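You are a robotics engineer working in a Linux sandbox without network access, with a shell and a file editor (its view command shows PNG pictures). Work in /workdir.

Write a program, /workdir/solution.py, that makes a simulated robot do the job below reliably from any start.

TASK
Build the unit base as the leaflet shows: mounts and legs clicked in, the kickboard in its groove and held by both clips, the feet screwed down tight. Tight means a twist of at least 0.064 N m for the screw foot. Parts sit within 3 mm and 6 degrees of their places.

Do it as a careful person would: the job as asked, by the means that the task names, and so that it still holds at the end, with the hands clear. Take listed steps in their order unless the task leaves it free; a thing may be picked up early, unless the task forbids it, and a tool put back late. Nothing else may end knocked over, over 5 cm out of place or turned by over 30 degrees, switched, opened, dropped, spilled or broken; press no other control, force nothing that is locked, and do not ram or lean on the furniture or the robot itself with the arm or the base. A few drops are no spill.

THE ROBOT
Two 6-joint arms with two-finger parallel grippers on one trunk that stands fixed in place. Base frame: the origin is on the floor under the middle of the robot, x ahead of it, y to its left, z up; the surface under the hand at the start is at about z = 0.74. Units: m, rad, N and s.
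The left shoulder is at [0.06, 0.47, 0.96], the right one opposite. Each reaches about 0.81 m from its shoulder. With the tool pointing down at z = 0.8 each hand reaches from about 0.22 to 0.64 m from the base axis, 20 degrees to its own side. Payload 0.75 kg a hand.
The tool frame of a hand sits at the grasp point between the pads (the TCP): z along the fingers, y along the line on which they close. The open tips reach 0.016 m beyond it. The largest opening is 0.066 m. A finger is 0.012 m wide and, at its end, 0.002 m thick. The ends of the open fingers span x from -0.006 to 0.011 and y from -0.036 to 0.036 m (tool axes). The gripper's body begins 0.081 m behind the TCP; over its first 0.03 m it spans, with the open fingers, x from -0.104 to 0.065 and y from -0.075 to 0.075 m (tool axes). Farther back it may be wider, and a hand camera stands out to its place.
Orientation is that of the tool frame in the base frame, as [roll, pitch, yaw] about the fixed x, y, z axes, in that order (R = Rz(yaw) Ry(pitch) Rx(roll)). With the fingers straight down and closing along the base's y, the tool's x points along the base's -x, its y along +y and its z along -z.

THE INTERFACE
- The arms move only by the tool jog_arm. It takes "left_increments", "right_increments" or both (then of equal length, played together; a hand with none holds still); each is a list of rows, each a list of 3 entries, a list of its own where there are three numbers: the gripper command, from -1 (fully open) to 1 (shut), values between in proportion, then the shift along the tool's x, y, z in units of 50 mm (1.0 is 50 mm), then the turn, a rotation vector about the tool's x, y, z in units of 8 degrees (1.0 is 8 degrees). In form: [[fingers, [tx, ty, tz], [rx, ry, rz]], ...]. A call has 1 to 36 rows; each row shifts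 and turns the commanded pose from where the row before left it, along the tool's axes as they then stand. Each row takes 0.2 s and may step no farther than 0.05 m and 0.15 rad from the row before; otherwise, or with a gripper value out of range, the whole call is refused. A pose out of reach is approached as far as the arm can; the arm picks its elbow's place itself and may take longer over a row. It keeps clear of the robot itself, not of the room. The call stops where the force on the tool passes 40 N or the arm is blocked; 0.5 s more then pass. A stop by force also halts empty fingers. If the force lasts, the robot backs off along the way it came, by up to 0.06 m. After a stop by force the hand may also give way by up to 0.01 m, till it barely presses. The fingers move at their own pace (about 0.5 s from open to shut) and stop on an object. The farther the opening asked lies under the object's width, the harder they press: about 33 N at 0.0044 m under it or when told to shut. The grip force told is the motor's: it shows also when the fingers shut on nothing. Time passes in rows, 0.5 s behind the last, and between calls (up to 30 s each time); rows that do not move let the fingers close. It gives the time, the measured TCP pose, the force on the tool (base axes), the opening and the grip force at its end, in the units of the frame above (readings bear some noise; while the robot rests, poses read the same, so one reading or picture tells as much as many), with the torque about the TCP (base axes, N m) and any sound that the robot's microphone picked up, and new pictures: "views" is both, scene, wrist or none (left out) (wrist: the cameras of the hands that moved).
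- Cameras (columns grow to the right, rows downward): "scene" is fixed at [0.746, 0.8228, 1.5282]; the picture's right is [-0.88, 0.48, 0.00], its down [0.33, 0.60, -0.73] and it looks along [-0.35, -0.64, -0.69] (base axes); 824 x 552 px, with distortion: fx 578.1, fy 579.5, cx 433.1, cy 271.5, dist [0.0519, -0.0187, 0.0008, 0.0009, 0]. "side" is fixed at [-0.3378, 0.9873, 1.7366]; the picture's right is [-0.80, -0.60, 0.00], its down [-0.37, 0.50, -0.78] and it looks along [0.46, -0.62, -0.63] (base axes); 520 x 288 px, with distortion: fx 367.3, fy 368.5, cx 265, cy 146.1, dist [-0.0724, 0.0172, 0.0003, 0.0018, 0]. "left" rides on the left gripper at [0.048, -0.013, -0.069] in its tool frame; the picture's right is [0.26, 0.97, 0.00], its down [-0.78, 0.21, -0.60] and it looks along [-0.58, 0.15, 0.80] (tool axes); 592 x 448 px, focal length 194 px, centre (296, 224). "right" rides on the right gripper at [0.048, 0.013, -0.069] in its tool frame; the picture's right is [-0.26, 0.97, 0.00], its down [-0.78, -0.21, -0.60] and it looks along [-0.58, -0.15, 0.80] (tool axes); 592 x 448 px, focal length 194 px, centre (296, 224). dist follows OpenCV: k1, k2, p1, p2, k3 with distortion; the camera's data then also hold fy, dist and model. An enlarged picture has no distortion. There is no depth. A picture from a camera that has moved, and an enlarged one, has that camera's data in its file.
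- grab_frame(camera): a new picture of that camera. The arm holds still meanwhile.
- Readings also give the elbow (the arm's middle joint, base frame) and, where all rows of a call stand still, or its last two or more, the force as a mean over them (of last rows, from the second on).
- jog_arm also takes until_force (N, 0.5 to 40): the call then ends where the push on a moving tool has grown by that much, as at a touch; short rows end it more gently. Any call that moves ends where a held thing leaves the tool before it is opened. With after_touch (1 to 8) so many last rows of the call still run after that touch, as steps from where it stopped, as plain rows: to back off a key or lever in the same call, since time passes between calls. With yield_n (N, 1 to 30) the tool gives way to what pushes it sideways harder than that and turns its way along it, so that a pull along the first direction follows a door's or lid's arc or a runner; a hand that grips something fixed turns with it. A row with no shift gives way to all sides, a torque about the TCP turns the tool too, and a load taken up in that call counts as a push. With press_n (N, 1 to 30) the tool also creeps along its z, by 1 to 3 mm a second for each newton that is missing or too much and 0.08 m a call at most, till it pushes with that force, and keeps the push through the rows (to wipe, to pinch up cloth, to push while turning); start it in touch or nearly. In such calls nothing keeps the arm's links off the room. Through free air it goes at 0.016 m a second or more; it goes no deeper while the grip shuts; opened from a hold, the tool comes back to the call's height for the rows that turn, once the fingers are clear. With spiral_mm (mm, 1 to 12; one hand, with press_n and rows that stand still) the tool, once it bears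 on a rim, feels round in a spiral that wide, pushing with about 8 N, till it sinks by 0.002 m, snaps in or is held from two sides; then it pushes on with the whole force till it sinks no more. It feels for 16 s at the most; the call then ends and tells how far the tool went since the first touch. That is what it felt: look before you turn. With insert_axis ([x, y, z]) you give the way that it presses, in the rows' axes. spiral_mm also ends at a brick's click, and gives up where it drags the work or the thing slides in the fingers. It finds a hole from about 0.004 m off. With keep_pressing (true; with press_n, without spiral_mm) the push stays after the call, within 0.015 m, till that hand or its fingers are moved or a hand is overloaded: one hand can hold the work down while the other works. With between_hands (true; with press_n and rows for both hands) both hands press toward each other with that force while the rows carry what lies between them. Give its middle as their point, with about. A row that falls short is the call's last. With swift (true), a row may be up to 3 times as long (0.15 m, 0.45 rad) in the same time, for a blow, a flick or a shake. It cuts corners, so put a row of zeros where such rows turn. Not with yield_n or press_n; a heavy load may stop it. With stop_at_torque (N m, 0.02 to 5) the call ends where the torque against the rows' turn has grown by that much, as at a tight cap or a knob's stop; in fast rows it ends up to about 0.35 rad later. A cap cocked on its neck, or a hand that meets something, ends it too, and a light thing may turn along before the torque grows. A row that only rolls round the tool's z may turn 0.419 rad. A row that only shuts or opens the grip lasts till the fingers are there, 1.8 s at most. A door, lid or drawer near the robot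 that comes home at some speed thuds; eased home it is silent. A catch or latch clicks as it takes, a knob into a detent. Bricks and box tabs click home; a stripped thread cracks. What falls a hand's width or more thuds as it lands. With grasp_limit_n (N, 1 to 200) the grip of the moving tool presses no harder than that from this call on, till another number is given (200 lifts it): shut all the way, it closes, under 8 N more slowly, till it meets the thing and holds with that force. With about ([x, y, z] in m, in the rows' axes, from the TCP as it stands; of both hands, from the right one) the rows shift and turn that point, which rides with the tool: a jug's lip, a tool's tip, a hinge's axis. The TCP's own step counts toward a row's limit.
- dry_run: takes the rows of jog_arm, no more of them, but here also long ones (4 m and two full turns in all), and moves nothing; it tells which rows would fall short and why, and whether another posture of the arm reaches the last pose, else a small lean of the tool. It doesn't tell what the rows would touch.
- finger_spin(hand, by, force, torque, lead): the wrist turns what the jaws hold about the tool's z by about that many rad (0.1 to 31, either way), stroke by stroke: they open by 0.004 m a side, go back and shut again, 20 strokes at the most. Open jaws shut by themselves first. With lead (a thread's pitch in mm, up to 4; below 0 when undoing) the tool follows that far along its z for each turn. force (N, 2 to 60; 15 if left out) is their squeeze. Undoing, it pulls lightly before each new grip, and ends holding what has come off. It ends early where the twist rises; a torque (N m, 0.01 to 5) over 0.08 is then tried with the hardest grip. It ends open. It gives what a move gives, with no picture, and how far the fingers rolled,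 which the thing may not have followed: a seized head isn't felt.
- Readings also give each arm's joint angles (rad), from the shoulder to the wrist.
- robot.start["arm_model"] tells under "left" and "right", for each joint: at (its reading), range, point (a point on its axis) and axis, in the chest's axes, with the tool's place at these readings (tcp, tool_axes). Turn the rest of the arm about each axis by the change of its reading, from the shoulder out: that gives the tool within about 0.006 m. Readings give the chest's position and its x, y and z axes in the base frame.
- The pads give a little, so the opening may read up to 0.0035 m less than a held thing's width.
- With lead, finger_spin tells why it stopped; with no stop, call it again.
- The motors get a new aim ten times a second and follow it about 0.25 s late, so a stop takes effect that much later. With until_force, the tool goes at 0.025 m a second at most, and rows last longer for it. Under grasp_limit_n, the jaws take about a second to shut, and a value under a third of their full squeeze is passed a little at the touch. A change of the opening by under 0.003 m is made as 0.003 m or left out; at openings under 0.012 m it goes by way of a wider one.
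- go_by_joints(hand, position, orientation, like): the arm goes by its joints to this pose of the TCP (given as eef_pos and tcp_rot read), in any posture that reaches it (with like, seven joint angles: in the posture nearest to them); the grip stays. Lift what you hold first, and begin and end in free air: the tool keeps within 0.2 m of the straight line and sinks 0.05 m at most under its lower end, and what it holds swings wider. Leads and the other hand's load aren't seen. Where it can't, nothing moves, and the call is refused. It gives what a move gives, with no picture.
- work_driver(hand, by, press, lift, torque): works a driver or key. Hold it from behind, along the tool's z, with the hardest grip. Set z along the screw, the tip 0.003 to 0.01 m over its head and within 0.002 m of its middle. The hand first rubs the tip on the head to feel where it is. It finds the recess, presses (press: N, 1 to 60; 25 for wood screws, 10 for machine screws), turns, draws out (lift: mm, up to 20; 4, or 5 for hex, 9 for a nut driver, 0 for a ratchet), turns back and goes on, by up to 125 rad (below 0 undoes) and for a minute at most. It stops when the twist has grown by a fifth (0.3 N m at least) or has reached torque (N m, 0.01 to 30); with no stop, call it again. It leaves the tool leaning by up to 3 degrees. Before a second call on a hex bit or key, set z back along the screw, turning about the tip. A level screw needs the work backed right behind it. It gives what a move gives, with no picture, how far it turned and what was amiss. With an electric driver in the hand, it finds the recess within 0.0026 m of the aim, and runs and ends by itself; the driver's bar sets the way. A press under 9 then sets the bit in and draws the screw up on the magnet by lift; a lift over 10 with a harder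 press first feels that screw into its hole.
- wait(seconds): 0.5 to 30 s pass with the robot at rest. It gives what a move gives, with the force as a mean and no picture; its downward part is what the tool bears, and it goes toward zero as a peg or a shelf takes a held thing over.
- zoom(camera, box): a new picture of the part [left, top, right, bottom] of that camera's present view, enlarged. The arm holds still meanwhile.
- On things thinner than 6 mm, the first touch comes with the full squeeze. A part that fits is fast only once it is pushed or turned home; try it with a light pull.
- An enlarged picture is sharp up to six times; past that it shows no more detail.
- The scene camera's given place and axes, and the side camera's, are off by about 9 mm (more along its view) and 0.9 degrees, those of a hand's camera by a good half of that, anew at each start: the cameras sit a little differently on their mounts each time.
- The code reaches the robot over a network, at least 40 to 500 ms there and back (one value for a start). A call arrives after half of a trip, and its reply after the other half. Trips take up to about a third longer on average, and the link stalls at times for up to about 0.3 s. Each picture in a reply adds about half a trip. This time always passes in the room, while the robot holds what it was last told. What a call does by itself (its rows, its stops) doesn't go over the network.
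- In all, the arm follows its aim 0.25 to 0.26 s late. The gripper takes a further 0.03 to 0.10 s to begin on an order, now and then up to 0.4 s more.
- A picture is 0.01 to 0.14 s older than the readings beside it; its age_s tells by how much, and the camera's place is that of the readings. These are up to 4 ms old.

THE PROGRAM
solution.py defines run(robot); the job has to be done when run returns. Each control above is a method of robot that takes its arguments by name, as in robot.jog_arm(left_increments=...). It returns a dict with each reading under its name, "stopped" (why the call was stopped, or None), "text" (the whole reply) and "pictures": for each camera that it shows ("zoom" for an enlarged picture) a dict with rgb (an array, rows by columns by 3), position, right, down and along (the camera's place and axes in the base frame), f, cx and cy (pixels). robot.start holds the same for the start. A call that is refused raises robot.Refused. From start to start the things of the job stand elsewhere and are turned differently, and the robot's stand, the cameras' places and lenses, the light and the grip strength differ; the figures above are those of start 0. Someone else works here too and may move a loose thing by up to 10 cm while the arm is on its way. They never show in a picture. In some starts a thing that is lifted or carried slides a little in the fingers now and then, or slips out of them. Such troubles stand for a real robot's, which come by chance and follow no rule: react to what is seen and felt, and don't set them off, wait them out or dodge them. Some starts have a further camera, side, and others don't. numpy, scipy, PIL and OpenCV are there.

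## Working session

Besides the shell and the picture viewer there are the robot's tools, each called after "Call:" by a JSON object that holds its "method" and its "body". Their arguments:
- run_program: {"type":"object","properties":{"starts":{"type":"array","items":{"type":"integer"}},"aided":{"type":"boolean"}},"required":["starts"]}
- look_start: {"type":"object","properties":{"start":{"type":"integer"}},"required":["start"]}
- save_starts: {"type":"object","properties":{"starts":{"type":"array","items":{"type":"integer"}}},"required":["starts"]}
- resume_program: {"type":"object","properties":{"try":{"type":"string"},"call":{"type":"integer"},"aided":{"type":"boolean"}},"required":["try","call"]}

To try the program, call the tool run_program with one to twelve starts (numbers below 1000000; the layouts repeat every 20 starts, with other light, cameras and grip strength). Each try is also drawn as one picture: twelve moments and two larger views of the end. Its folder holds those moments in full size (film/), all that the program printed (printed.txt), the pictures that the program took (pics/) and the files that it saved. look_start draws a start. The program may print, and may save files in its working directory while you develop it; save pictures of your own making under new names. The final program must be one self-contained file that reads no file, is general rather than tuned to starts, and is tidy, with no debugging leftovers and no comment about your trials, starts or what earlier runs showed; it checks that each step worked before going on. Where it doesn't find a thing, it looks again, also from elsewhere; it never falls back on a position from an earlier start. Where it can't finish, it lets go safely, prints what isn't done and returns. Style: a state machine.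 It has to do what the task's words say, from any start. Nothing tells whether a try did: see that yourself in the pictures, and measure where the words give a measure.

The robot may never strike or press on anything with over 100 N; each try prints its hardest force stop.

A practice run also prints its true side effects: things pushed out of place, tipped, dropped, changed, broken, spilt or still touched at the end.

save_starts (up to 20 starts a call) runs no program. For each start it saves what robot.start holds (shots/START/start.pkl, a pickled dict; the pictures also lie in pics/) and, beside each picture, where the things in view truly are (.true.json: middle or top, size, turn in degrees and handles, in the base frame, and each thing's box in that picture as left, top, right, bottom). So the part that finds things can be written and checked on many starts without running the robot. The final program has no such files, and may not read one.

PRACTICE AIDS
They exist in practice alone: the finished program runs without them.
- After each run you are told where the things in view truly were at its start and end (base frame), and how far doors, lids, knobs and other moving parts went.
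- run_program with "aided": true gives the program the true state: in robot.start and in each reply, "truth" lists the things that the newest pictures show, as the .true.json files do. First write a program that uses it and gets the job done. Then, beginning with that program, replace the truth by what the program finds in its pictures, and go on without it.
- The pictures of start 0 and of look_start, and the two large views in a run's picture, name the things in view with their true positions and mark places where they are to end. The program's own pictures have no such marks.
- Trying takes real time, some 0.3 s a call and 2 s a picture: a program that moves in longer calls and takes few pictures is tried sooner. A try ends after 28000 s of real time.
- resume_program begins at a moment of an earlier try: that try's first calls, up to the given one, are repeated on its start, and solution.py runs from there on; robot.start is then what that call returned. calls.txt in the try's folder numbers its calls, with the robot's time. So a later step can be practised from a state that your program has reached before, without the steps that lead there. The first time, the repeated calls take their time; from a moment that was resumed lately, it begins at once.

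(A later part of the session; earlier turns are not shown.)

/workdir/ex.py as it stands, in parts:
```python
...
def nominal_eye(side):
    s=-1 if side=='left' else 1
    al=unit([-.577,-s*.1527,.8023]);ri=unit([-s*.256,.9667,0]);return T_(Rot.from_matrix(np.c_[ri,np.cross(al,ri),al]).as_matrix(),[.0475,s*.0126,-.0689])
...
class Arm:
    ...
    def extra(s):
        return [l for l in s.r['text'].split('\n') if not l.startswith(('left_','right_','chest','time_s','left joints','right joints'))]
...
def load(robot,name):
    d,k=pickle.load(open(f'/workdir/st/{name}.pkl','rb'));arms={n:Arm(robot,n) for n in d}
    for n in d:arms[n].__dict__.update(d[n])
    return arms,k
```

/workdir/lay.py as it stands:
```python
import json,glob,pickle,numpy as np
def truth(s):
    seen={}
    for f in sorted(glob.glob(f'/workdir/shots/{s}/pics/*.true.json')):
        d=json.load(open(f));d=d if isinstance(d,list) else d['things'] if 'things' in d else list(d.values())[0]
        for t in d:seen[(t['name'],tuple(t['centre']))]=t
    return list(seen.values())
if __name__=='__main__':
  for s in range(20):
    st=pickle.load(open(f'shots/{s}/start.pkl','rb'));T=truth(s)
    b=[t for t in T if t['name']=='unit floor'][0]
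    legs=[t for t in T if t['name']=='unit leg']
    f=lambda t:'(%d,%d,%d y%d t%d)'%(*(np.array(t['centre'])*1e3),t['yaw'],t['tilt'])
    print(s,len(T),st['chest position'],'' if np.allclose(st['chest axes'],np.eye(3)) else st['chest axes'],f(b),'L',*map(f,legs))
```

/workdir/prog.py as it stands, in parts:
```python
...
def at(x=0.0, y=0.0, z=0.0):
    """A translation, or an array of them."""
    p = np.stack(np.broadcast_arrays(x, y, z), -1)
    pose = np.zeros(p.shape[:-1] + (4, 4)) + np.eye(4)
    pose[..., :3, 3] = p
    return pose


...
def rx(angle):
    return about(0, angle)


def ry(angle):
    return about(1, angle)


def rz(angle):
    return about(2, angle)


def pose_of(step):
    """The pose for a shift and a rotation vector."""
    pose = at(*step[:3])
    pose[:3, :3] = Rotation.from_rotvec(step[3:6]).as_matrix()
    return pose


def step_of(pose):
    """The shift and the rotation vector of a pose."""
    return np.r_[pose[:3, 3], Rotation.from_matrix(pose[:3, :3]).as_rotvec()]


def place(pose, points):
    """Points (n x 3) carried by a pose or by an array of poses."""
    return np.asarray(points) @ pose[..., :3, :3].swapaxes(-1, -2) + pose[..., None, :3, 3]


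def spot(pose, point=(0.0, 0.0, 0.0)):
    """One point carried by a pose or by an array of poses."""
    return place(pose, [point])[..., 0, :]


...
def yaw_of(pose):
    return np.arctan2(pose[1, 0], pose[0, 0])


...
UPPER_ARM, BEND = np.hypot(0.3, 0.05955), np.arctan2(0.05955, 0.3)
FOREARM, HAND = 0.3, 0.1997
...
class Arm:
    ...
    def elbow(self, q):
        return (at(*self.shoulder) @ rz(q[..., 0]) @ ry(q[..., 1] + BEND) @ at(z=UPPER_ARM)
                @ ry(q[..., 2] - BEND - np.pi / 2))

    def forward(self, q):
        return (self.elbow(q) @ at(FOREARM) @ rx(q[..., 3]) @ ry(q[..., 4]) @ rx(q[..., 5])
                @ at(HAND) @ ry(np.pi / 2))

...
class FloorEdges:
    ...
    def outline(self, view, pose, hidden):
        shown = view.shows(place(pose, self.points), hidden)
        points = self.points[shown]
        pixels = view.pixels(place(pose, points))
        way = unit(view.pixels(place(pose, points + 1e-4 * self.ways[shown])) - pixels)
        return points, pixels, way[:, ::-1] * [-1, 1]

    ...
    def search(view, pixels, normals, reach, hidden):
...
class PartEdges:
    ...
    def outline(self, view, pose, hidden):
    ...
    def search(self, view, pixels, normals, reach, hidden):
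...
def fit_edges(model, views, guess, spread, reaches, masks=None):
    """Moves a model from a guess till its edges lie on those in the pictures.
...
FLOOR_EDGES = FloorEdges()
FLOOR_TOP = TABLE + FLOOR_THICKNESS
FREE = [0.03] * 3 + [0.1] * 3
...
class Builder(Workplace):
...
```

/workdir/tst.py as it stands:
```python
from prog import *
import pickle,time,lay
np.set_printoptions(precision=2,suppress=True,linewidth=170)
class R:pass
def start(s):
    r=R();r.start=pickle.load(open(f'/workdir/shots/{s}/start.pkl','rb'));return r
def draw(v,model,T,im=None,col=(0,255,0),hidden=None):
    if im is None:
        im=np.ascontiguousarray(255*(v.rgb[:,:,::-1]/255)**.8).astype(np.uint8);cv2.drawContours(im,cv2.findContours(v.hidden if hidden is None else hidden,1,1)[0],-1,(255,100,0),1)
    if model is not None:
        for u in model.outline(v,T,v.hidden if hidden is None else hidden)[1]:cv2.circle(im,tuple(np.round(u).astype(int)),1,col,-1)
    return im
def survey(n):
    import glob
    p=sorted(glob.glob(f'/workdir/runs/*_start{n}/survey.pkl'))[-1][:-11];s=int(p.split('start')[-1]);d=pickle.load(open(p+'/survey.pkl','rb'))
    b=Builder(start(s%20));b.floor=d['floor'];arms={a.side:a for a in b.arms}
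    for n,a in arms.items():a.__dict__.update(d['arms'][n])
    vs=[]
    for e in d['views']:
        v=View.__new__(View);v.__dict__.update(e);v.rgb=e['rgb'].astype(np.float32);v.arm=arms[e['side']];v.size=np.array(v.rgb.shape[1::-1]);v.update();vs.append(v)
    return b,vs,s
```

View /workdir/v/a.png

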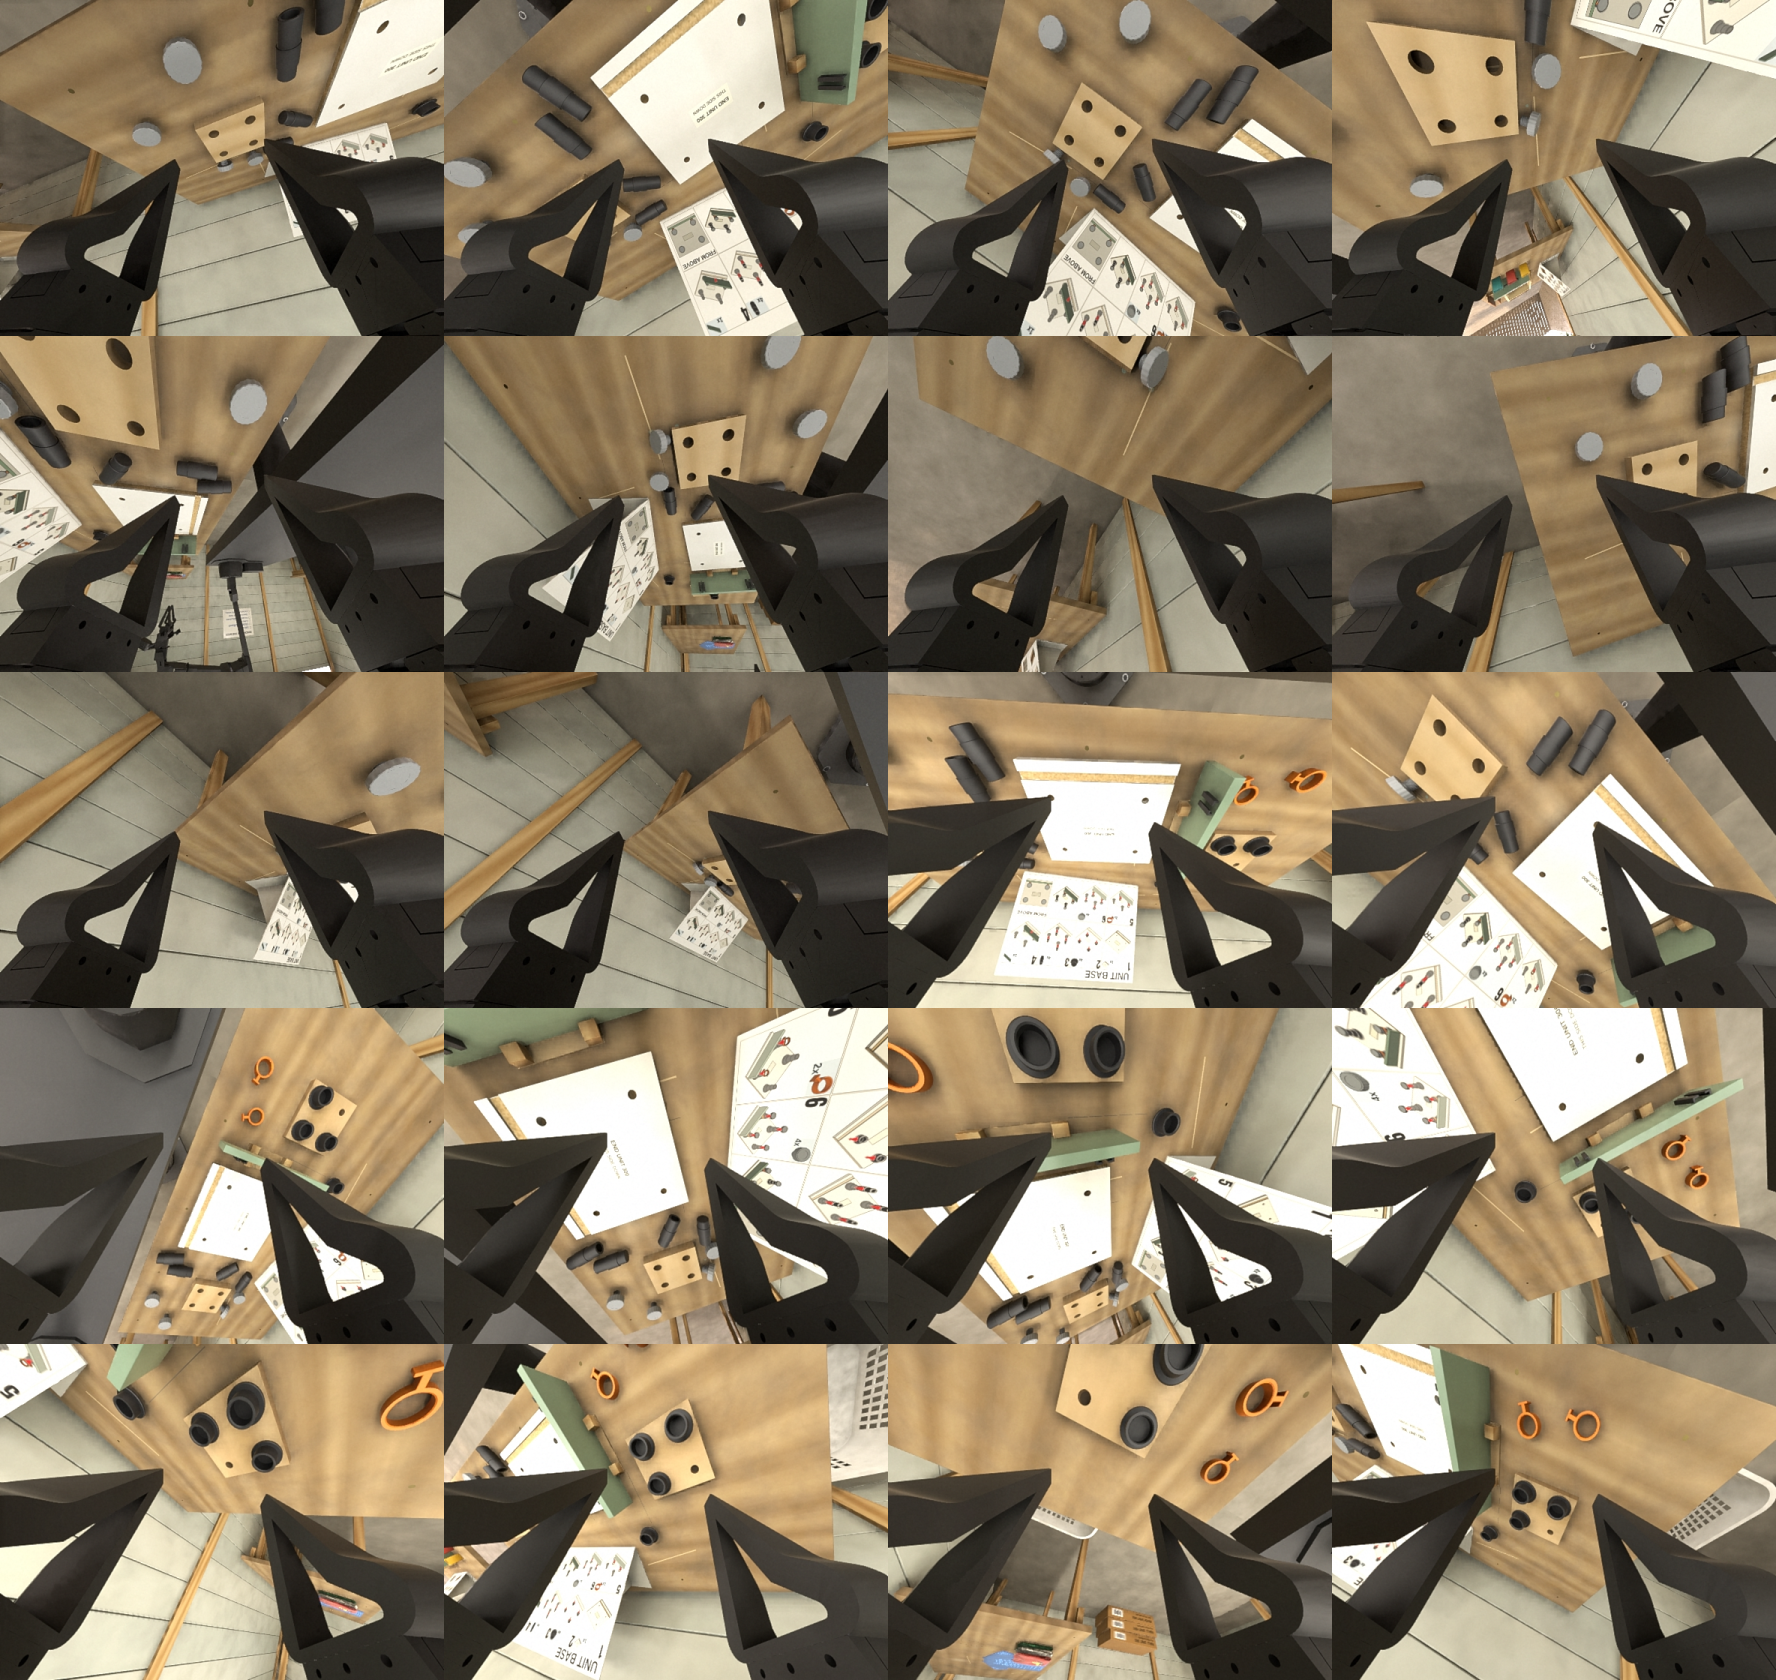

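```bash
cd /workdir; mkdir -p dev; cat > dev/cal1.py <<'E'
import sys; sys.path.insert(0,'/workdir')
from tst import *
import prog
S=[0,101,102,106,109,110,111,112,113,114,118,119]
out={}
for s in S:
    b,vs,_=survey(s)
    rows=[]
    for v in vs:
        if v.seen is None: continue
        T=v.camera@v.seen
        f=fit_edges(FLOOR_EDGES,[v],T,FREE,(4,3,2,2))
        pts,pix,nor=FLOOR_EDGES.outline(v,f.pose,v.hidden)
        sh,ok=FLOOR_EDGES.search(v,pix,nor,2.0,v.hidden)
        rows.append(dict(side=v.arm.side,q=v.q,f=v.f,c=v.centre,pts=pts[ok],tg=(pix+sh[:,None]*nor)[ok],nor=nor[ok],seen=v.to_camera@f.pose,sh=sh[ok]))
    out[s]=dict(rows=rows,floor=b.floor,arms={a.side:(a.offsets,a.eye) for a in b.arms})
    print(s,rows[0]['f'],rows[-1]['f'],rows[0]['c'],np.round([np.std(r['sh']) for r in rows],2)[:13],np.round([np.mean(r['sh']) for r in rows],2)[:5])
pickle.dump(out,open('dev/cal.pkl','wb'))
E
time python3 dev/cal1.py
```

```text
0 194.5 194.5 [295.5 223.5] [0.12 0.1  0.13 0.1  0.1  0.13 0.12 0.13 0.11 0.11 0.07 0.12 0.75] [0.1  0.07 0.1  0.11 0.12]
101 194.5 194.5 [295.5 223.5] [0.13 0.1  0.13 0.18 0.14 0.15 0.12 0.12 0.1  0.15 0.09 1.06 0.31] [0.07 0.05 0.09 0.18 0.11]
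102 194.5 194.5 [295.5 223.5] [0.15 0.12 0.15 0.13 0.2  0.18 0.13 0.2  0.1  0.16 0.17 0.96 0.12] [0.46 0.22 0.3  0.2  0.35]
106 194.5 194.5 [295.5 223.5] [0.12 0.14 0.17 0.13 0.14 0.17 0.15 0.16 0.12 0.13 0.16 0.92 1.  ] [-0.02  0.05  0.07  0.05 -0.02]
109 194.5 194.5 [295.5 223.5] [0.13 0.09 0.1  0.12 0.12 0.11 0.14 0.11 0.14 0.15 0.12 0.57 0.13] [0.33 0.31 0.36 0.29 0.31]
110 194.5 194.5 [295.5 223.5] [0.09 0.1  0.08 0.11 0.09 0.08 0.09 0.11 0.13 0.11 0.09 0.27 0.14] [0.11 0.14 0.11 0.14 0.14]
111 194.5 194.5 [295.5 223.5] [0.55 0.2  1.03 0.15 0.32 0.17 0.12 0.15 0.13 0.09 0.23 0.14 0.09] [0.79 0.57 0.96 0.33 0.51]
112 194.5 194.5 [295.5 223.5] [0.1  0.12 0.12 0.09 0.15 0.16 0.19 0.24 0.12 0.11 0.1  0.31 0.82] [0.27 0.38 0.36 0.32 0.34]
113 194.5 194.5 [295.5 223.5] [0.11 0.1  0.12 0.11 0.1  0.12 0.11 0.15 0.1  0.13 0.1  0.34 0.43] [0.13 0.08 0.1  0.08 0.1 ]
114 194.5 194.5 [295.5 223.5] [0.12 0.08 0.12 0.12 0.09 0.17 0.1  0.32 0.12 0.11 0.13 0.11 0.1 ] [0.19 0.17 0.16 0.18 0.13]
118 194.5 194.5 [295.5 223.5] [0.09 0.12 0.19 0.16 0.2  0.16 0.13 0.15 0.1  0.2  0.18 0.66 0.93] [0.09 0.07 0.11 0.14 0.12]
119 194.5 194.5 [295.5 223.5] [0.12 0.11 0.14 0.21 0.31 0.12 0.18 0.12 0.17 0.14 0.12 0.1  0.12] [0.09 0.05 0.1  0.07 0.09]
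real	0m5.436s
user	0m4.119s
sys	0m0.675s
```

```bash
cd /workdir; cat > dev/cal2.py <<'E'
import sys; sys.path.insert(0,'/workdir')
from tst import *
D=pickle.load(open('dev/cal.pkl','rb'))
b=Builder(start(0));A={a.side:a for a in b.arms}
def grav(a,q):
    # gravity torques for rough masses
    def U(q):
        e=a.elbow(q);t=a.forward(q)
        return 9.81*(0.8*(spot(e)[2])*0.5+0.7*spot(e,(0.17,0,0))[2]+0.9*spot(t,(0.005,0,-0.12))[2])
    return np.array([(U(q+1e-5*e)-U(q))/1e-5 for e in np.eye(6)])
def info(r):
    T=r['seen'];P=place(T,r['pts'])
    def px(T):
        P=place(T,r['pts']);return ((r['c']+r['f']*P[:,:2]/P[:,2:])*r['nor']).sum(1)
    J=np.array([(px(T@pose_of(1e-6*e))-px(T))/1e-6 for e in np.eye(6)]+[np.ones(len(P))]).T
    H=J.T@J*30/len(P)/0.15**2; H[6,6]+=1/0.3**2
    C=inv(H)[:6,:6]
    return C
def solve(s,mode,ret=False):
    d=D[s];rows=[r for r in d['rows'] if np.std(r['sh'])<0.25]
    for r in rows:
        if 'C' not in r: r['C']=info(r);r['g']=grav(A[r['side']],r['q'])
    L=[np.linalg.cholesky(inv(r['C']+np.diag([0.0002]*3+[0.0005]*3)**2)).T for r in rows]
    fl=d['floor'];level=at(*fl[:2,3],FLOOR_TOP)@rz(yaw_of(fl))
    sp=[0.015]*3+[0.05]*3+[0.006]*3+[0.005]*3
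    sp+=[0.004 if 'flex' in mode else 1e-7]*6   # rad per Nm
    if 'flex' in mode: sp[15:18]=[0.02]*3
    sp+=[0.02 if 'gain' in mode else 1e-7]*6
    sp+=[0.003 if 'len' in mode else 1e-7]*6
    sp+=[0.004 if 'base' in mode else 1e-7]*6
    sp=np.array(sp*2)
    def res(x):
        x=x*np.r_[0.05,0.05,0.001 if 'z' in mode else 0.004,0.1,sp]
        P=level@at(*x[:3])@rz(x[3]);o=[]
        for r,l in zip(rows,L):
            a=A[r['side']];p=x[4:].reshape(2,-1)[0 if r['side']=='left' else 1]
            q=r['q']+p[:6]-p[12:18]*r['g']+p[18:24]*(r['q']-[0,0,1.5,0,1.5,0])
            T=at(*a.shoulder)@pose_of(p[30:36])@rz(q[0])@at(p[24])@ry(q[1]+BEND)@at(0,p[28],UPPER_ARM+p[25])@ry(q[2]-BEND-np.pi/2)@at(FOREARM+p[26],0,p[27])@rx(q[3])@ry(q[4])@at(0,0,p[29])@rx(q[5])@at(HAND)@ry(np.pi/2)
            e=step_of(inv(T@a.nominal_eye@pose_of(p[6:12])@r['seen'])@P)
            o.append(np.r_[l@e,e])
        return np.array(o),P,x
    R=least_squares(lambda x:np.r_[res(x)[0][:,:6].ravel(),x],np.zeros(4+len(sp)),loss='soft_l1',f_scale=2)
    o,P,x=res(R.x)
    t=[t for t in lay.truth(s%20) if t['name']=='unit floor'][0]
    return R.cost,np.median(norm(o[:,6:9],axis=1))*1e3,np.median(norm(o[:,9:],axis=1))*1e3,(spot(P)-t['centre']-0.009*Z)*1e3,np.degrees(yaw_of(P))-t['yaw'],x
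if __name__=='__main__':
  for s in [0,101,111,112,118]:
    for mode in ['','flex','gain','len','base']:
        c,m,a,p,y,x=solve(s,mode.split())
        print(s,'%-10s cost %.0f miss %.2f mm %.2f mrad'%(mode,c,m,a),p,'%.1f'%y, x[4:].reshape(2,-1)[:,12:18].ravel()*1e3 if 'flex' in mode else '')
E
time python3 dev/cal2.py
```

```text
0            cost 129 miss 0.45 mm 3.03 mrad [ 1.02 -2.21  1.22] -0.2 
0 flex       cost 120 miss 0.38 mm 3.21 mrad [ 1.34 -2.54  0.53] -0.2 [ -0.    -0.26   0.44   3.07   2.58 -10.53  -0.     0.09  -0.49  -0.79  -1.82  10.57]
0 gain       cost 120 miss 0.43 mm 3.11 mrad [ 1.26 -2.67  0.85] -0.2 
0 len        cost 98 miss 0.39 mm 2.68 mrad [ 2.49 -3.05  0.07] -0.3 
0 base       cost 39 miss 0.24 mm 1.11 mrad [ 0.84 -0.75  0.05] 0.0 
101            cost 91 miss 0.56 mm 2.06 mrad [ 6.62 -0.55 -1.45] -0.4 
101 flex       cost 68 miss 0.34 mm 1.88 mrad [ 7.47 -0.43 -1.98] -0.4 [ 0.   -0.52 -0.19  1.68  0.5  -7.4  -0.   -0.51  1.52 -3.94 -2.69 -0.2 ]
101 gain       cost 61 miss 0.36 mm 1.79 mrad [ 7.74 -0.61 -2.7 ] -0.4 
101 len        cost 46 miss 0.29 mm 1.51 mrad [ 7.95 -0.47 -3.74] -0.5 
101 base       cost 32 miss 0.21 mm 1.30 mrad [ 7.06 -0.75 -0.49] -0.5 
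111            cost 38 miss 0.28 mm 1.31 mrad [ 2.88 -5.7  -0.56] -0.9 
111 flex       cost 35 miss 0.27 mm 1.30 mrad [ 2.82 -5.38 -0.81] -0.9 [-0.    0.18  0.66  0.6   0.19 -6.86  0.   -0.07 -0.19  1.73  1.43 -5.63]
111 gain       cost 32 miss 0.21 mm 1.34 mrad [ 2.78 -5.82 -0.56] -0.9 
111 len        cost 32 miss 0.26 mm 1.29 mrad [ 2.71 -4.81 -1.38] -0.9 
111 base       cost 32 miss 0.22 mm 1.21 mrad [ 2.34 -4.75 -0.45] -0.8 
112            cost 271 miss 0.83 mm 4.76 mrad [-2.78  2.68 -1.82] 0.9 
112 flex       cost 192 miss 0.58 mm 3.99 mrad [-0.33  2.6  -4.41] 0.8 [ -0.    -1.4    1.3    2.45   7.95  -7.31   0.    -0.62  -0.2   -1.86   4.8  -42.59]
112 gain       cost 173 miss 0.58 mm 3.32 mrad [ 0.55  3.25 -4.55] 0.8 
112 len        cost 136 miss 0.60 mm 2.65 mrad [-0.54  1.23 -1.65] 0.6 
112 base       cost 59 miss 0.28 mm 1.45 mrad [-0.85  2.53 -0.43] 0.8 
118            cost 211 miss 0.71 mm 3.49 mrad [-8.12 -3.71 -1.99] -0.3 
118 flex       cost 164 miss 0.68 mm 3.46 mrad [-6.83 -3.49 -2.28] -0.3 [ 0.   -0.33 -0.15 -6.96  0.68 -4.85 -0.   -0.78 -0.3   2.69  0.43  5.35]
118 gain       cost 160 miss 0.65 mm 3.53 mrad [-6.58 -3.39 -2.73] -0.3 
118 len        cost 132 miss 0.62 mm 2.52 mrad [-7.91 -2.98 -0.89] -0.3 
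118 base       cost 93 miss 0.37 mm 1.39 mrad [-7.14 -3.66 -0.97] -0.3 
real	2m56.265s
user	3m48.887s
sys	0m0.077s
```

```bash
cd /workdir; export OMP_NUM_THREADS=1 OPENBLAS_NUM_THREADS=1; cat > dev/cal3.py <<'E'
import sys; sys.path.insert(0,'/workdir');sys.path.insert(0,'/workdir/dev')
from cal2 import *
for s in [int(a) for a in sys.argv[1:]]:
    c,m,a,p,y,x=solve(s,['base'])
    P=x[4:].reshape(2,-1)
    print(s,'cost %.0f miss %.2f %.2f'%(c,m,a),p,'%.1f'%y,'base',P[0,30:36]*1e3,P[1,30:36]*1e3)
    print('     off',P[0,:6]*1e3,P[1,:6]*1e3)
E
python3 dev/cal3.py 0 101 102 106 109 110 > /tmp/a & python3 dev/cal3.py 111 112 113 114 118 119 > /tmp/b; wait; cat /tmp/a /tmp/b
python3 -c "
import lay
for s in (1,21,18,38):
  print([t['centre'] for t in lay.truth(s) if t['name']=='unit floor'])"
```

```text
0 cost 39 miss 0.24 1.11 [ 0.84 -0.75  0.05] 0.0 base [-1.54 -0.31 -0.88  0.44  7.75 -0.71] [ 1.54  0.3   0.83  2.02  4.52 -0.72]
     off [-10.57  -4.92  -7.44  22.67  -9.41 -87.61] [-10.78  -3.64  -1.41  20.16  20.75 -85.94]
101 cost 32 miss 0.21 1.30 [ 7.06 -0.75 -0.49] -0.5 base [-0.07 -2.02 -0.17  1.94  2.41 -0.4 ] [ 0.07  2.02  0.66 -2.75 -2.59  0.33]
     off [ -5.7   -1.47  -1.8   19.46 -40.06 -45.87] [  4.72   2.66   1.62 -28.48 -31.69 -42.4 ]
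102 cost 58 miss 0.32 1.47 [ 0.7   0.28 -0.32] 0.1 base [ 0.68  2.41  0.47 -2.46 -1.08  1.41] [-0.68 -2.4  -0.15  2.21  9.78 -0.74]
     off [ 25.6    1.51  -0.66 -76.15   8.68 -26.5 ] [-11.04  -4.5   -9.14  43.47  -1.2   24.03]
106 cost 51 miss 0.29 1.61 [-1.12 -0.49 -0.62] 0.1 base [ 0.1   1.61  0.56 -1.63 -0.98  0.69] [-0.1  -1.61  0.07  0.49  0.45 -0.59]
     off [ 10.15  -1.46   7.27 -39.16  -8.05 -30.  ] [-8.62 -0.9   2.58 27.96  3.12 14.69]
109 cost 50 miss 0.34 1.18 [1.   2.81 0.06] 0.5 base [-1.6  -0.74  0.1   4.98 -1.33 -0.88] [ 1.6   0.73 -0.17  1.22  6.56 -0.61]
     off [-13.51   0.3    0.06  54.97  -9.66  12.  ] [ -8.91  -3.65  -9.38  37.58   9.3  -13.24]
110 cost 42 miss 0.33 1.18 [-3.53  0.9  -0.27] 0.5 base [ 1.65 -0.11 -0.64 -2.89  3.77  0.61] [-1.65  0.12  0.91 -4.7  -4.96  0.93]
     off [  8.87  -4.09  -0.65 -17.07  35.85  61.09] [ 14.47   1.16   5.57 -34.36 -12.68  -9.95]
111 cost 32 miss 0.22 1.21 [ 2.34 -4.75 -0.45] -0.8 base [-1.33  0.24  0.36  0.56 -0.12 -0.43] [ 1.33 -0.24  0.09 -2.81  1.31 -0.82]
     off [ -6.15   5.61  -8.08 -12.45 -28.08   4.26] [-12.35  -2.67   2.21   7.27  25.71  35.46]
112 cost 59 miss 0.28 1.45 [-0.85  2.53 -0.43] 0.8 base [ 0.6  -4.22 -0.23  5.26  5.17 -1.02] [-0.62  4.22  0.66 -5.11 -3.11  1.62]
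     off [-16.15  -7.68   2.65  78.65  14.71   1.52] [ 33.4    4.87  -1.22 -90.83 -16.05  76.13]
113 cost 32 miss 0.29 0.83 [ 2.14 -1.65  0.45] -0.5 base [ 0.08 -2.12  0.19  2.23  0.57 -0.55] [-0.09  2.12 -0.64 -2.7   7.1   0.62]
     off [ -7.92  -2.99   2.18  19.96 -21.64 -12.89] [  9.12  -5.18  -6.23 -41.69  -0.69 -60.06]
114 cost 27 miss 0.18 1.18 [-1.23  1.81 -0.43] 0.3 base [ 0.3   1.47 -0.45 -0.88 -5.25  1.06] [-0.29 -1.47  0.88  0.41 -1.73 -0.78]
     off [ 17.01   5.41  -1.65 -42.5   16.94  -0.97] [-11.66  -4.26  10.06  48.28 -19.33 -22.44]
118 cost 93 miss 0.37 1.39 [-7.14 -3.66 -0.97] -0.3 base [-0.77 -2.13  1.16  0.62 -6.44 -0.98] [ 0.76  2.13 -0.18 -6.39  1.38  0.26]
     off [-15.45   5.61   7.85  30.96   2.72 -67.15] [  3.68  -0.19  -0.41 -40.21  62.11 -33.79]
119 cost 50 miss 0.35 1.31 [-1.66  0.89 -0.52] -0.2 base [ 0.98  1.68 -0.8  -1.87  8.35  1.16] [-0.98 -1.68  1.33 -0.56 -1.91 -0.23]
     off [ 19.09  -6.62  -4.73 -52.04  24.86  12.26] [ -3.22  -2.49   8.51  23.2  -18.21 -71.61]
[[0.385, 0.063, 0.749]]
[[0.385, 0.063, 0.749]]
[[0.492, -0.046, 0.749]]
[[0.492, -0.046, 0.749]]
```

```bash
cd /workdir; export OMP_NUM_THREADS=1 OPENBLAS_NUM_THREADS=1; python3 - <<'E'
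import pickle
s=pickle.load(open('shots/0/start.pkl','rb'))
for j in s['arm_model']['left']['joints'] if 'joints' in s['arm_model']['left'] else s['arm_model']['left'].items(): print(j)
E
cat > dev/cal4.py <<'E'
import sys; sys.path.insert(0,'/workdir');sys.path.insert(0,'/workdir/dev')
from cal2 import *
def steps(T): return np.c_[T[:,:3,3],Rotation.from_matrix(T[:,:3,:3]).as_rotvec()]
names={}
def prep(s):
    d=D[s];rows=[r for r in d['rows'] if np.std(r['sh'])<0.25]
    out=[]
    for side in('left','right'):
        rr=[r for r in rows if r['side']==side]
        out.append(dict(a=A[side],q=np.array([r['q'] for r in rr]),seen=np.array([r['seen'] for r in rr]),g=np.array([grav(A[side],r['q']) for r in rr]),
          L=np.array([np.linalg.cholesky(inv(info(r)+np.diag([0.0002]*3+[0.0005]*3)**2)).T for r in rr])))
    return out
PRE={s:prep(s) for s in D}
def solve(s,extra):
    fl=D[s]['floor'];level=at(*fl[:2,3],FLOOR_TOP)@rz(yaw_of(fl))
    sp=np.full(12+36+6+6+2,1e-8);sp[:12]=[0.015]*3+[0.05]*3+[0.006]*3+[0.005]*3
    for k,v in extra.items(): sp[12+k]=v
    idx=np.where(sp>1e-7)[0]
    fs=np.array([0.05,0.05,0.002,extra.get('t',1e-8),extra.get('t',1e-8),0.1]) if False else np.array([0.05,0.05,0.002,TILT,TILT,0.1])
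    def res(x):
        P=level@pose_of(x[:6]*fs);o=[];E=[];ps=[]
        for d,y in zip(PRE[s],x[6:].reshape(2,-1)):
            p=np.zeros(len(sp));p[idx]=y*sp[idx];a=d['a'];e=p[12:48].reshape(6,6);ps.append(p)
            q=d['q']+p[:6]-p[48:54]*d['g']+p[54:60]*(d['q']-[0,0,1.5,0,1.5,0])
            T=at(*a.shoulder)@pose_of(e[0])@rz(q[:,0])@pose_of(e[1])@ry(q[:,1]+BEND)@pose_of(e[2])@at(z=UPPER_ARM)@ry(q[:,2]-BEND-np.pi/2)@pose_of(e[3])@at(FOREARM)@rx(q[:,3])@pose_of(e[4])@ry(q[:,4])@pose_of(e[5])@rx(q[:,5])@at(HAND)@ry(np.pi/2)
            m=steps(inv(T@a.nominal_eye@pose_of(p[6:12])@d['seen'])@P);E.append(m)
            o.append(np.einsum('nij,nj->ni',d['L'],m))
        return np.concatenate(o),np.concatenate(E),P,np.array(ps)
    x=np.zeros(6+2*len(idx))
    for it in range(5):
        f=lambda x:res(x)[0].ravel()
        r=f(x);J=np.array([(f(x+1e-4*e)-r)/1e-4 for e in np.eye(len(x))]).T
        w=1/np.sqrt(1+(r/2)**2) if it else np.ones(len(r))
        x=x-np.linalg.solve(J.T*w@J+np.eye(len(x)),J.T*w@r+x)
    o,E,P,ps=res(x)
    return (4*(np.sqrt(1+(o/2)**2)-1)).sum()+x@x/2,np.median(norm(E[:,:3],axis=1))*1e3,np.median(norm(E[:,3:],axis=1))*1e3,P,ps,x[:6]*fs
TILT=1e-8
if __name__=='__main__':
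  import cal4
  S=[0,102,112,118,119]
  base=[solve(s,{})[0] for s in S];print('none',np.round(base))
  for k in range(48):
    c=[solve(s,{k:0.005 if k<42 else 0.02})[0] for s in S]
    print(k//6,k%6,np.round(c),int(sum(c)))
  TILT=0.01;print('tilt',np.round([solve(s,{})[0] for s in S]))
E
time python3 dev/cal4.py
```

```text
('at', [0.92066, 0.36687, 0.0, 1.18351, 0.00087, 1.61408, 0.91612])
('range', [[-3.05433, 3.05433], [-1.81514, 1.22173], [0.0, 0.0], [0.03491, 3.10669], [-3.05433, 3.05433], [-1.8326, 2.19911], [-3.05433, 3.05433]])
('point', [[0.06, 0.47, -0.0481], [0.06, 0.47, 0.0], [0.06, 0.47, 0.0], [0.1588, 0.3401, 0.2587], [0.2798, 0.181, 0.2628], [0.3404, 0.1014, 0.2648], [0.3388, 0.1032, 0.1601]])
('axis', [[0.0, 0.0, -1.0], [0.796, 0.6054, 0.0], [0.0, 0.0, 0.0], [0.796, 0.6054, 0.0], [-0.6052, 0.7958, -0.0205], [0.796, 0.6053, -0.0009], [0.0145, -0.0176, 0.9997]])
('slides', [False, False, False, False, False, False, False])
('tcp', [0.3375, 0.1049, 0.0651])
('tool_axes', [[-0.9999, 0.0036, 0.0138], [0.0038, 0.9998, 0.0175], [-0.0137, 0.0176, -0.9998]])
none [129. 194. 273. 213. 188.]
0 0 [129. 193. 273. 213. 188.] 996
0 1 [129. 154. 129. 172. 174.] 758
0 2 [126. 189. 262. 206. 179.] 961
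0 3 [101. 170. 255. 184. 154.] 864
0 4 [ 48. 126. 234. 162.  89.] 658
0 5 [129. 194. 273. 213. 188.] 996
1 0 [124. 174. 179. 183. 178.] 836
1 1 [112. 157. 217. 158. 163.] 807
1 2 [126. 189. 262. 206. 179.] 961
1 3 [112. 185. 257. 204. 168.] 925
1 4 [129. 194. 273. 213. 188.] 997
1 5 [129. 194. 273. 213. 188.] 996
2 0 [129. 194. 273. 213. 188.] 997
2 1 [112. 157. 217. 158. 163.] 807
2 2 [129. 177. 231. 205. 184.] 925
2 3 [125. 193. 268. 210. 184.] 981
2 4 [129. 194. 273. 213. 188.] 997
2 5 [121. 192. 272. 211. 180.] 976
3 0 [127. 181. 208. 184. 177.] 876
3 1 [112. 157. 217. 158. 163.] 807
3 2 [129. 193. 272. 209. 182.] 984
3 3 [129. 194. 273. 213. 188.] 997
3 4 [129. 194. 273. 213. 188.] 997
3 5 [123. 192. 266. 209. 187.] 976
4 0 [127. 181. 208. 184. 177.] 876
4 1 [110. 160. 221. 161. 155.] 807
4 2 [128. 192. 273. 212. 188.] 992
4 3 [129. 194. 273. 213. 188.] 997
4 4 [129. 194. 273. 213. 188.] 997
4 5 [128. 189. 267. 206. 188.] 978
5 0 [129. 193. 273. 212. 188.] 996
5 1 [110. 160. 221. 161. 155.] 807
5 2 [124. 180. 221. 200. 183.] 908
5 3 [129. 194. 273. 213. 188.] 997
5 4 [129. 194. 273. 213. 188.] 997
5 5 [126. 191. 269. 196. 187.] 969
6 0 [129. 194. 273. 213. 188.] 997
6 1 [126. 183. 216. 179. 180.] 883
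6 2 [129. 187. 272. 207. 182.] 977
6 3 [126. 187. 272. 194. 174.] 953
6 4 [128. 191. 258. 212. 187.] 975
6 5 [129. 194. 273. 213. 188.] 996
7 0 [129. 191. 264. 210. 188.] 980
7 1 [125. 181. 212. 181. 180.] 879
7 2 [128. 182. 227. 187. 175.] 899
7 3 [126. 187. 272. 196. 176.] 957
7 4 [129. 189. 259. 210. 181.] 967
7 5 [127. 190. 269. 211. 182.] 979
tilt [ 48. 157. 240. 174. 113.]
real	0m24.927s
user	0m24.850s
sys	0m0.052s
```

```bash
cd /workdir; export OMP_NUM_THREADS=1 OPENBLAS_NUM_THREADS=1; python3 - <<'E'
import pickle,numpy as np
for n in (0,1,2,12,18,21,32):
    s=pickle.load(open(f'shots/{n}/start.pkl','rb'))
    print(n,s['arm_model']['left']['point'][1],s['arm_model']['right']['point'][1],{k:v for k,v in s['pictures']['left'].items() if k in('f','cx','cy','fy','dist')},s['chest position'],s['chest axes'])
E
cat > dev/cal5.py <<'E'
import sys; sys.path.insert(0,'/workdir');sys.path.insert(0,'/workdir/dev')
from cal4 import *
import cal4
for s in [0,101,102,112,118,119]:
  for side in('left','right'):
    rows=[r for r in D[s]['rows'] if np.std(r['sh'])<0.25 and r['side']==side]
    def res(x):
        o=[]
        for r,y in zip(rows,x[5:].reshape(-1,7)):
            P=place(r['seen']@pose_of(y),r['pts']);u=P[:,:2]/P[:,2:]
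            px=r['c']+x[1:3]*100+r['f']*(1+x[0])*u*(1+x[3]*(u**2).sum(1,keepdims=True))*[1,1+x[4]]
            o.append(((px-r['tg'])*r['nor']).sum(1)+y[6]*100)
        return np.concatenate(o)
    x=np.zeros(5+7*len(rows))
    for it in range(3):
        r=res(x);J=np.array([(res(x+1e-6*e)-r)/1e-6 for e in np.eye(len(x))]).T;w=1/(1+(r/0.3)**2) if it else np.ones(len(r))
        x-=np.linalg.solve(J.T*w@J,J.T*w@r)
    print(s,side,'f%% %.2f c %.2f %.2f k1 %.4f asp%% %.2f'%(x[0]*100,x[1]*100,x[2]*100,x[3],x[4]*100),np.std(res(x)).round(3))
for tilt,ex in ((0.01,{1:0.005}),(1e-8,{1:0.005,3:.005,4:.005}),(1e-8,{k:.005 for k in range(6)}),(1e-8,{k:.005 for k in list(range(6))+[7]}),(1e-8,{k:.003 for k in range(48)})):
    cal4.TILT=tilt
    print(tilt,list(ex)[:8],np.round([solve(s,ex)[0] for s in D]))
E
time python3 dev/cal5.py
```

```text
0 [0.06, 0.47, 0.0] [0.06, -0.47, 0.0] {'f': 194.5, 'cx': 296.0, 'cy': 224.0} [0.0, -0.0001, 0.9601] [[1.0, 0.0, 0.0], [0.0, 1.0, 0.0], [0.0, 0.0, 1.0]]
1 [0.06, 0.47, 0.0] [0.06, -0.47, 0.0] {'f': 194.5, 'cx': 296.0, 'cy': 224.0} [0.0001, 0.0001, 0.9599] [[1.0, 0.0004, 0.0], [-0.0004, 1.0, 0.0], [0.0, 0.0, 1.0]]
2 [0.06, 0.47, 0.0] [0.06, -0.47, 0.0] {'f': 194.5, 'cx': 296.0, 'cy': 224.0} [-0.0001, -0.0, 0.9601] [[1.0, 0.0, 0.0], [0.0, 1.0, 0.0], [0.0, 0.0, 1.0]]
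12 [0.06, 0.47, 0.0] [0.06, -0.47, 0.0] {'f': 194.5, 'cx': 296.0, 'cy': 224.0} [0.0001, 0.0, 0.96] [[1.0, 0.0, 0.0], [0.0, 1.0, 0.0], [0.0, 0.0, 1.0]]
18 [0.06, 0.47, 0.0] [0.06, -0.47, 0.0] {'f': 194.5, 'cx': 296.0, 'cy': 224.0} [-0.0001, -0.0002, 0.96] [[1.0, 0.0, 0.0], [0.0, 1.0, 0.0], [0.0, 0.0, 1.0]]
21 [0.06, 0.47, 0.0] [0.06, -0.47, 0.0] {'f': 194.5, 'cx': 296.0, 'cy': 224.0} [0.0001, 0.0001, 0.96] [[1.0, 0.0004, 0.0], [-0.0004, 1.0, 0.0], [0.0, 0.0, 1.0]]
32 [0.06, 0.47, 0.0] [0.06, -0.47, 0.0] {'f': 194.5, 'cx': 296.0, 'cy': 224.0} [-0.0, 0.0001, 0.9601] [[1.0, 0.0, 0.0], [0.0, 1.0, 0.0], [0.0, 0.0, 1.0]]
0 left f% 0.26 c -0.13 0.41 k1 -0.0004 asp% -0.05 0.112
0 right f% -0.18 c 0.10 -0.25 k1 -0.0010 asp% 0.08 0.109
101 left f% 0.26 c -0.06 0.25 k1 -0.0006 asp% 0.02 0.128
101 right f% -0.03 c -0.07 -0.02 k1 0.0002 asp% -0.06 0.125
102 left f% -0.06 c -0.23 -0.31 k1 -0.0005 asp% 0.20 0.15
102 right f% 0.13 c 0.08 -0.04 k1 -0.0004 asp% 0.09 0.16
112 left f% 0.04 c 0.06 0.09 k1 -0.0008 asp% -0.03 0.141
112 right f% 0.00 c 0.03 0.07 k1 -0.0007 asp% 0.06 0.144
118 left f% 0.14 c -0.05 0.05 k1 0.0001 asp% 0.11 0.158
118 right f% 0.10 c -0.00 0.11 k1 -0.0000 asp% -0.01 0.125
119 left f% 0.14 c -0.02 0.34 k1 -0.0007 asp% -0.08 0.14
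119 right f% 0.11 c 0.00 -0.13 k1 -0.0006 asp% 0.08 0.129
0.01 [1] [ 46.  45. 108.  53.  88.  68.  37. 105.  49.  34. 135.  88.]
1e-08 [1, 3, 4] [43. 33. 59. 51. 50. 44. 32. 60. 32. 29. 95. 56.]
1e-08 [0, 1, 2, 3, 4, 5] [39. 32. 58. 51. 49. 42. 32. 59. 31. 27. 93. 49.]
1e-08 [0, 1, 2, 3, 4, 5, 7] [39. 30. 57. 48. 48. 42. 31. 56. 29. 25. 84. 49.]
1e-08 [0, 1, 2, 3, 4, 5, 6, 7] [27. 20. 38. 28. 36. 26. 21. 43. 16. 17. 48. 34.]
real	0m13.415s
user	0m13.321s
sys	0m0.052s
```

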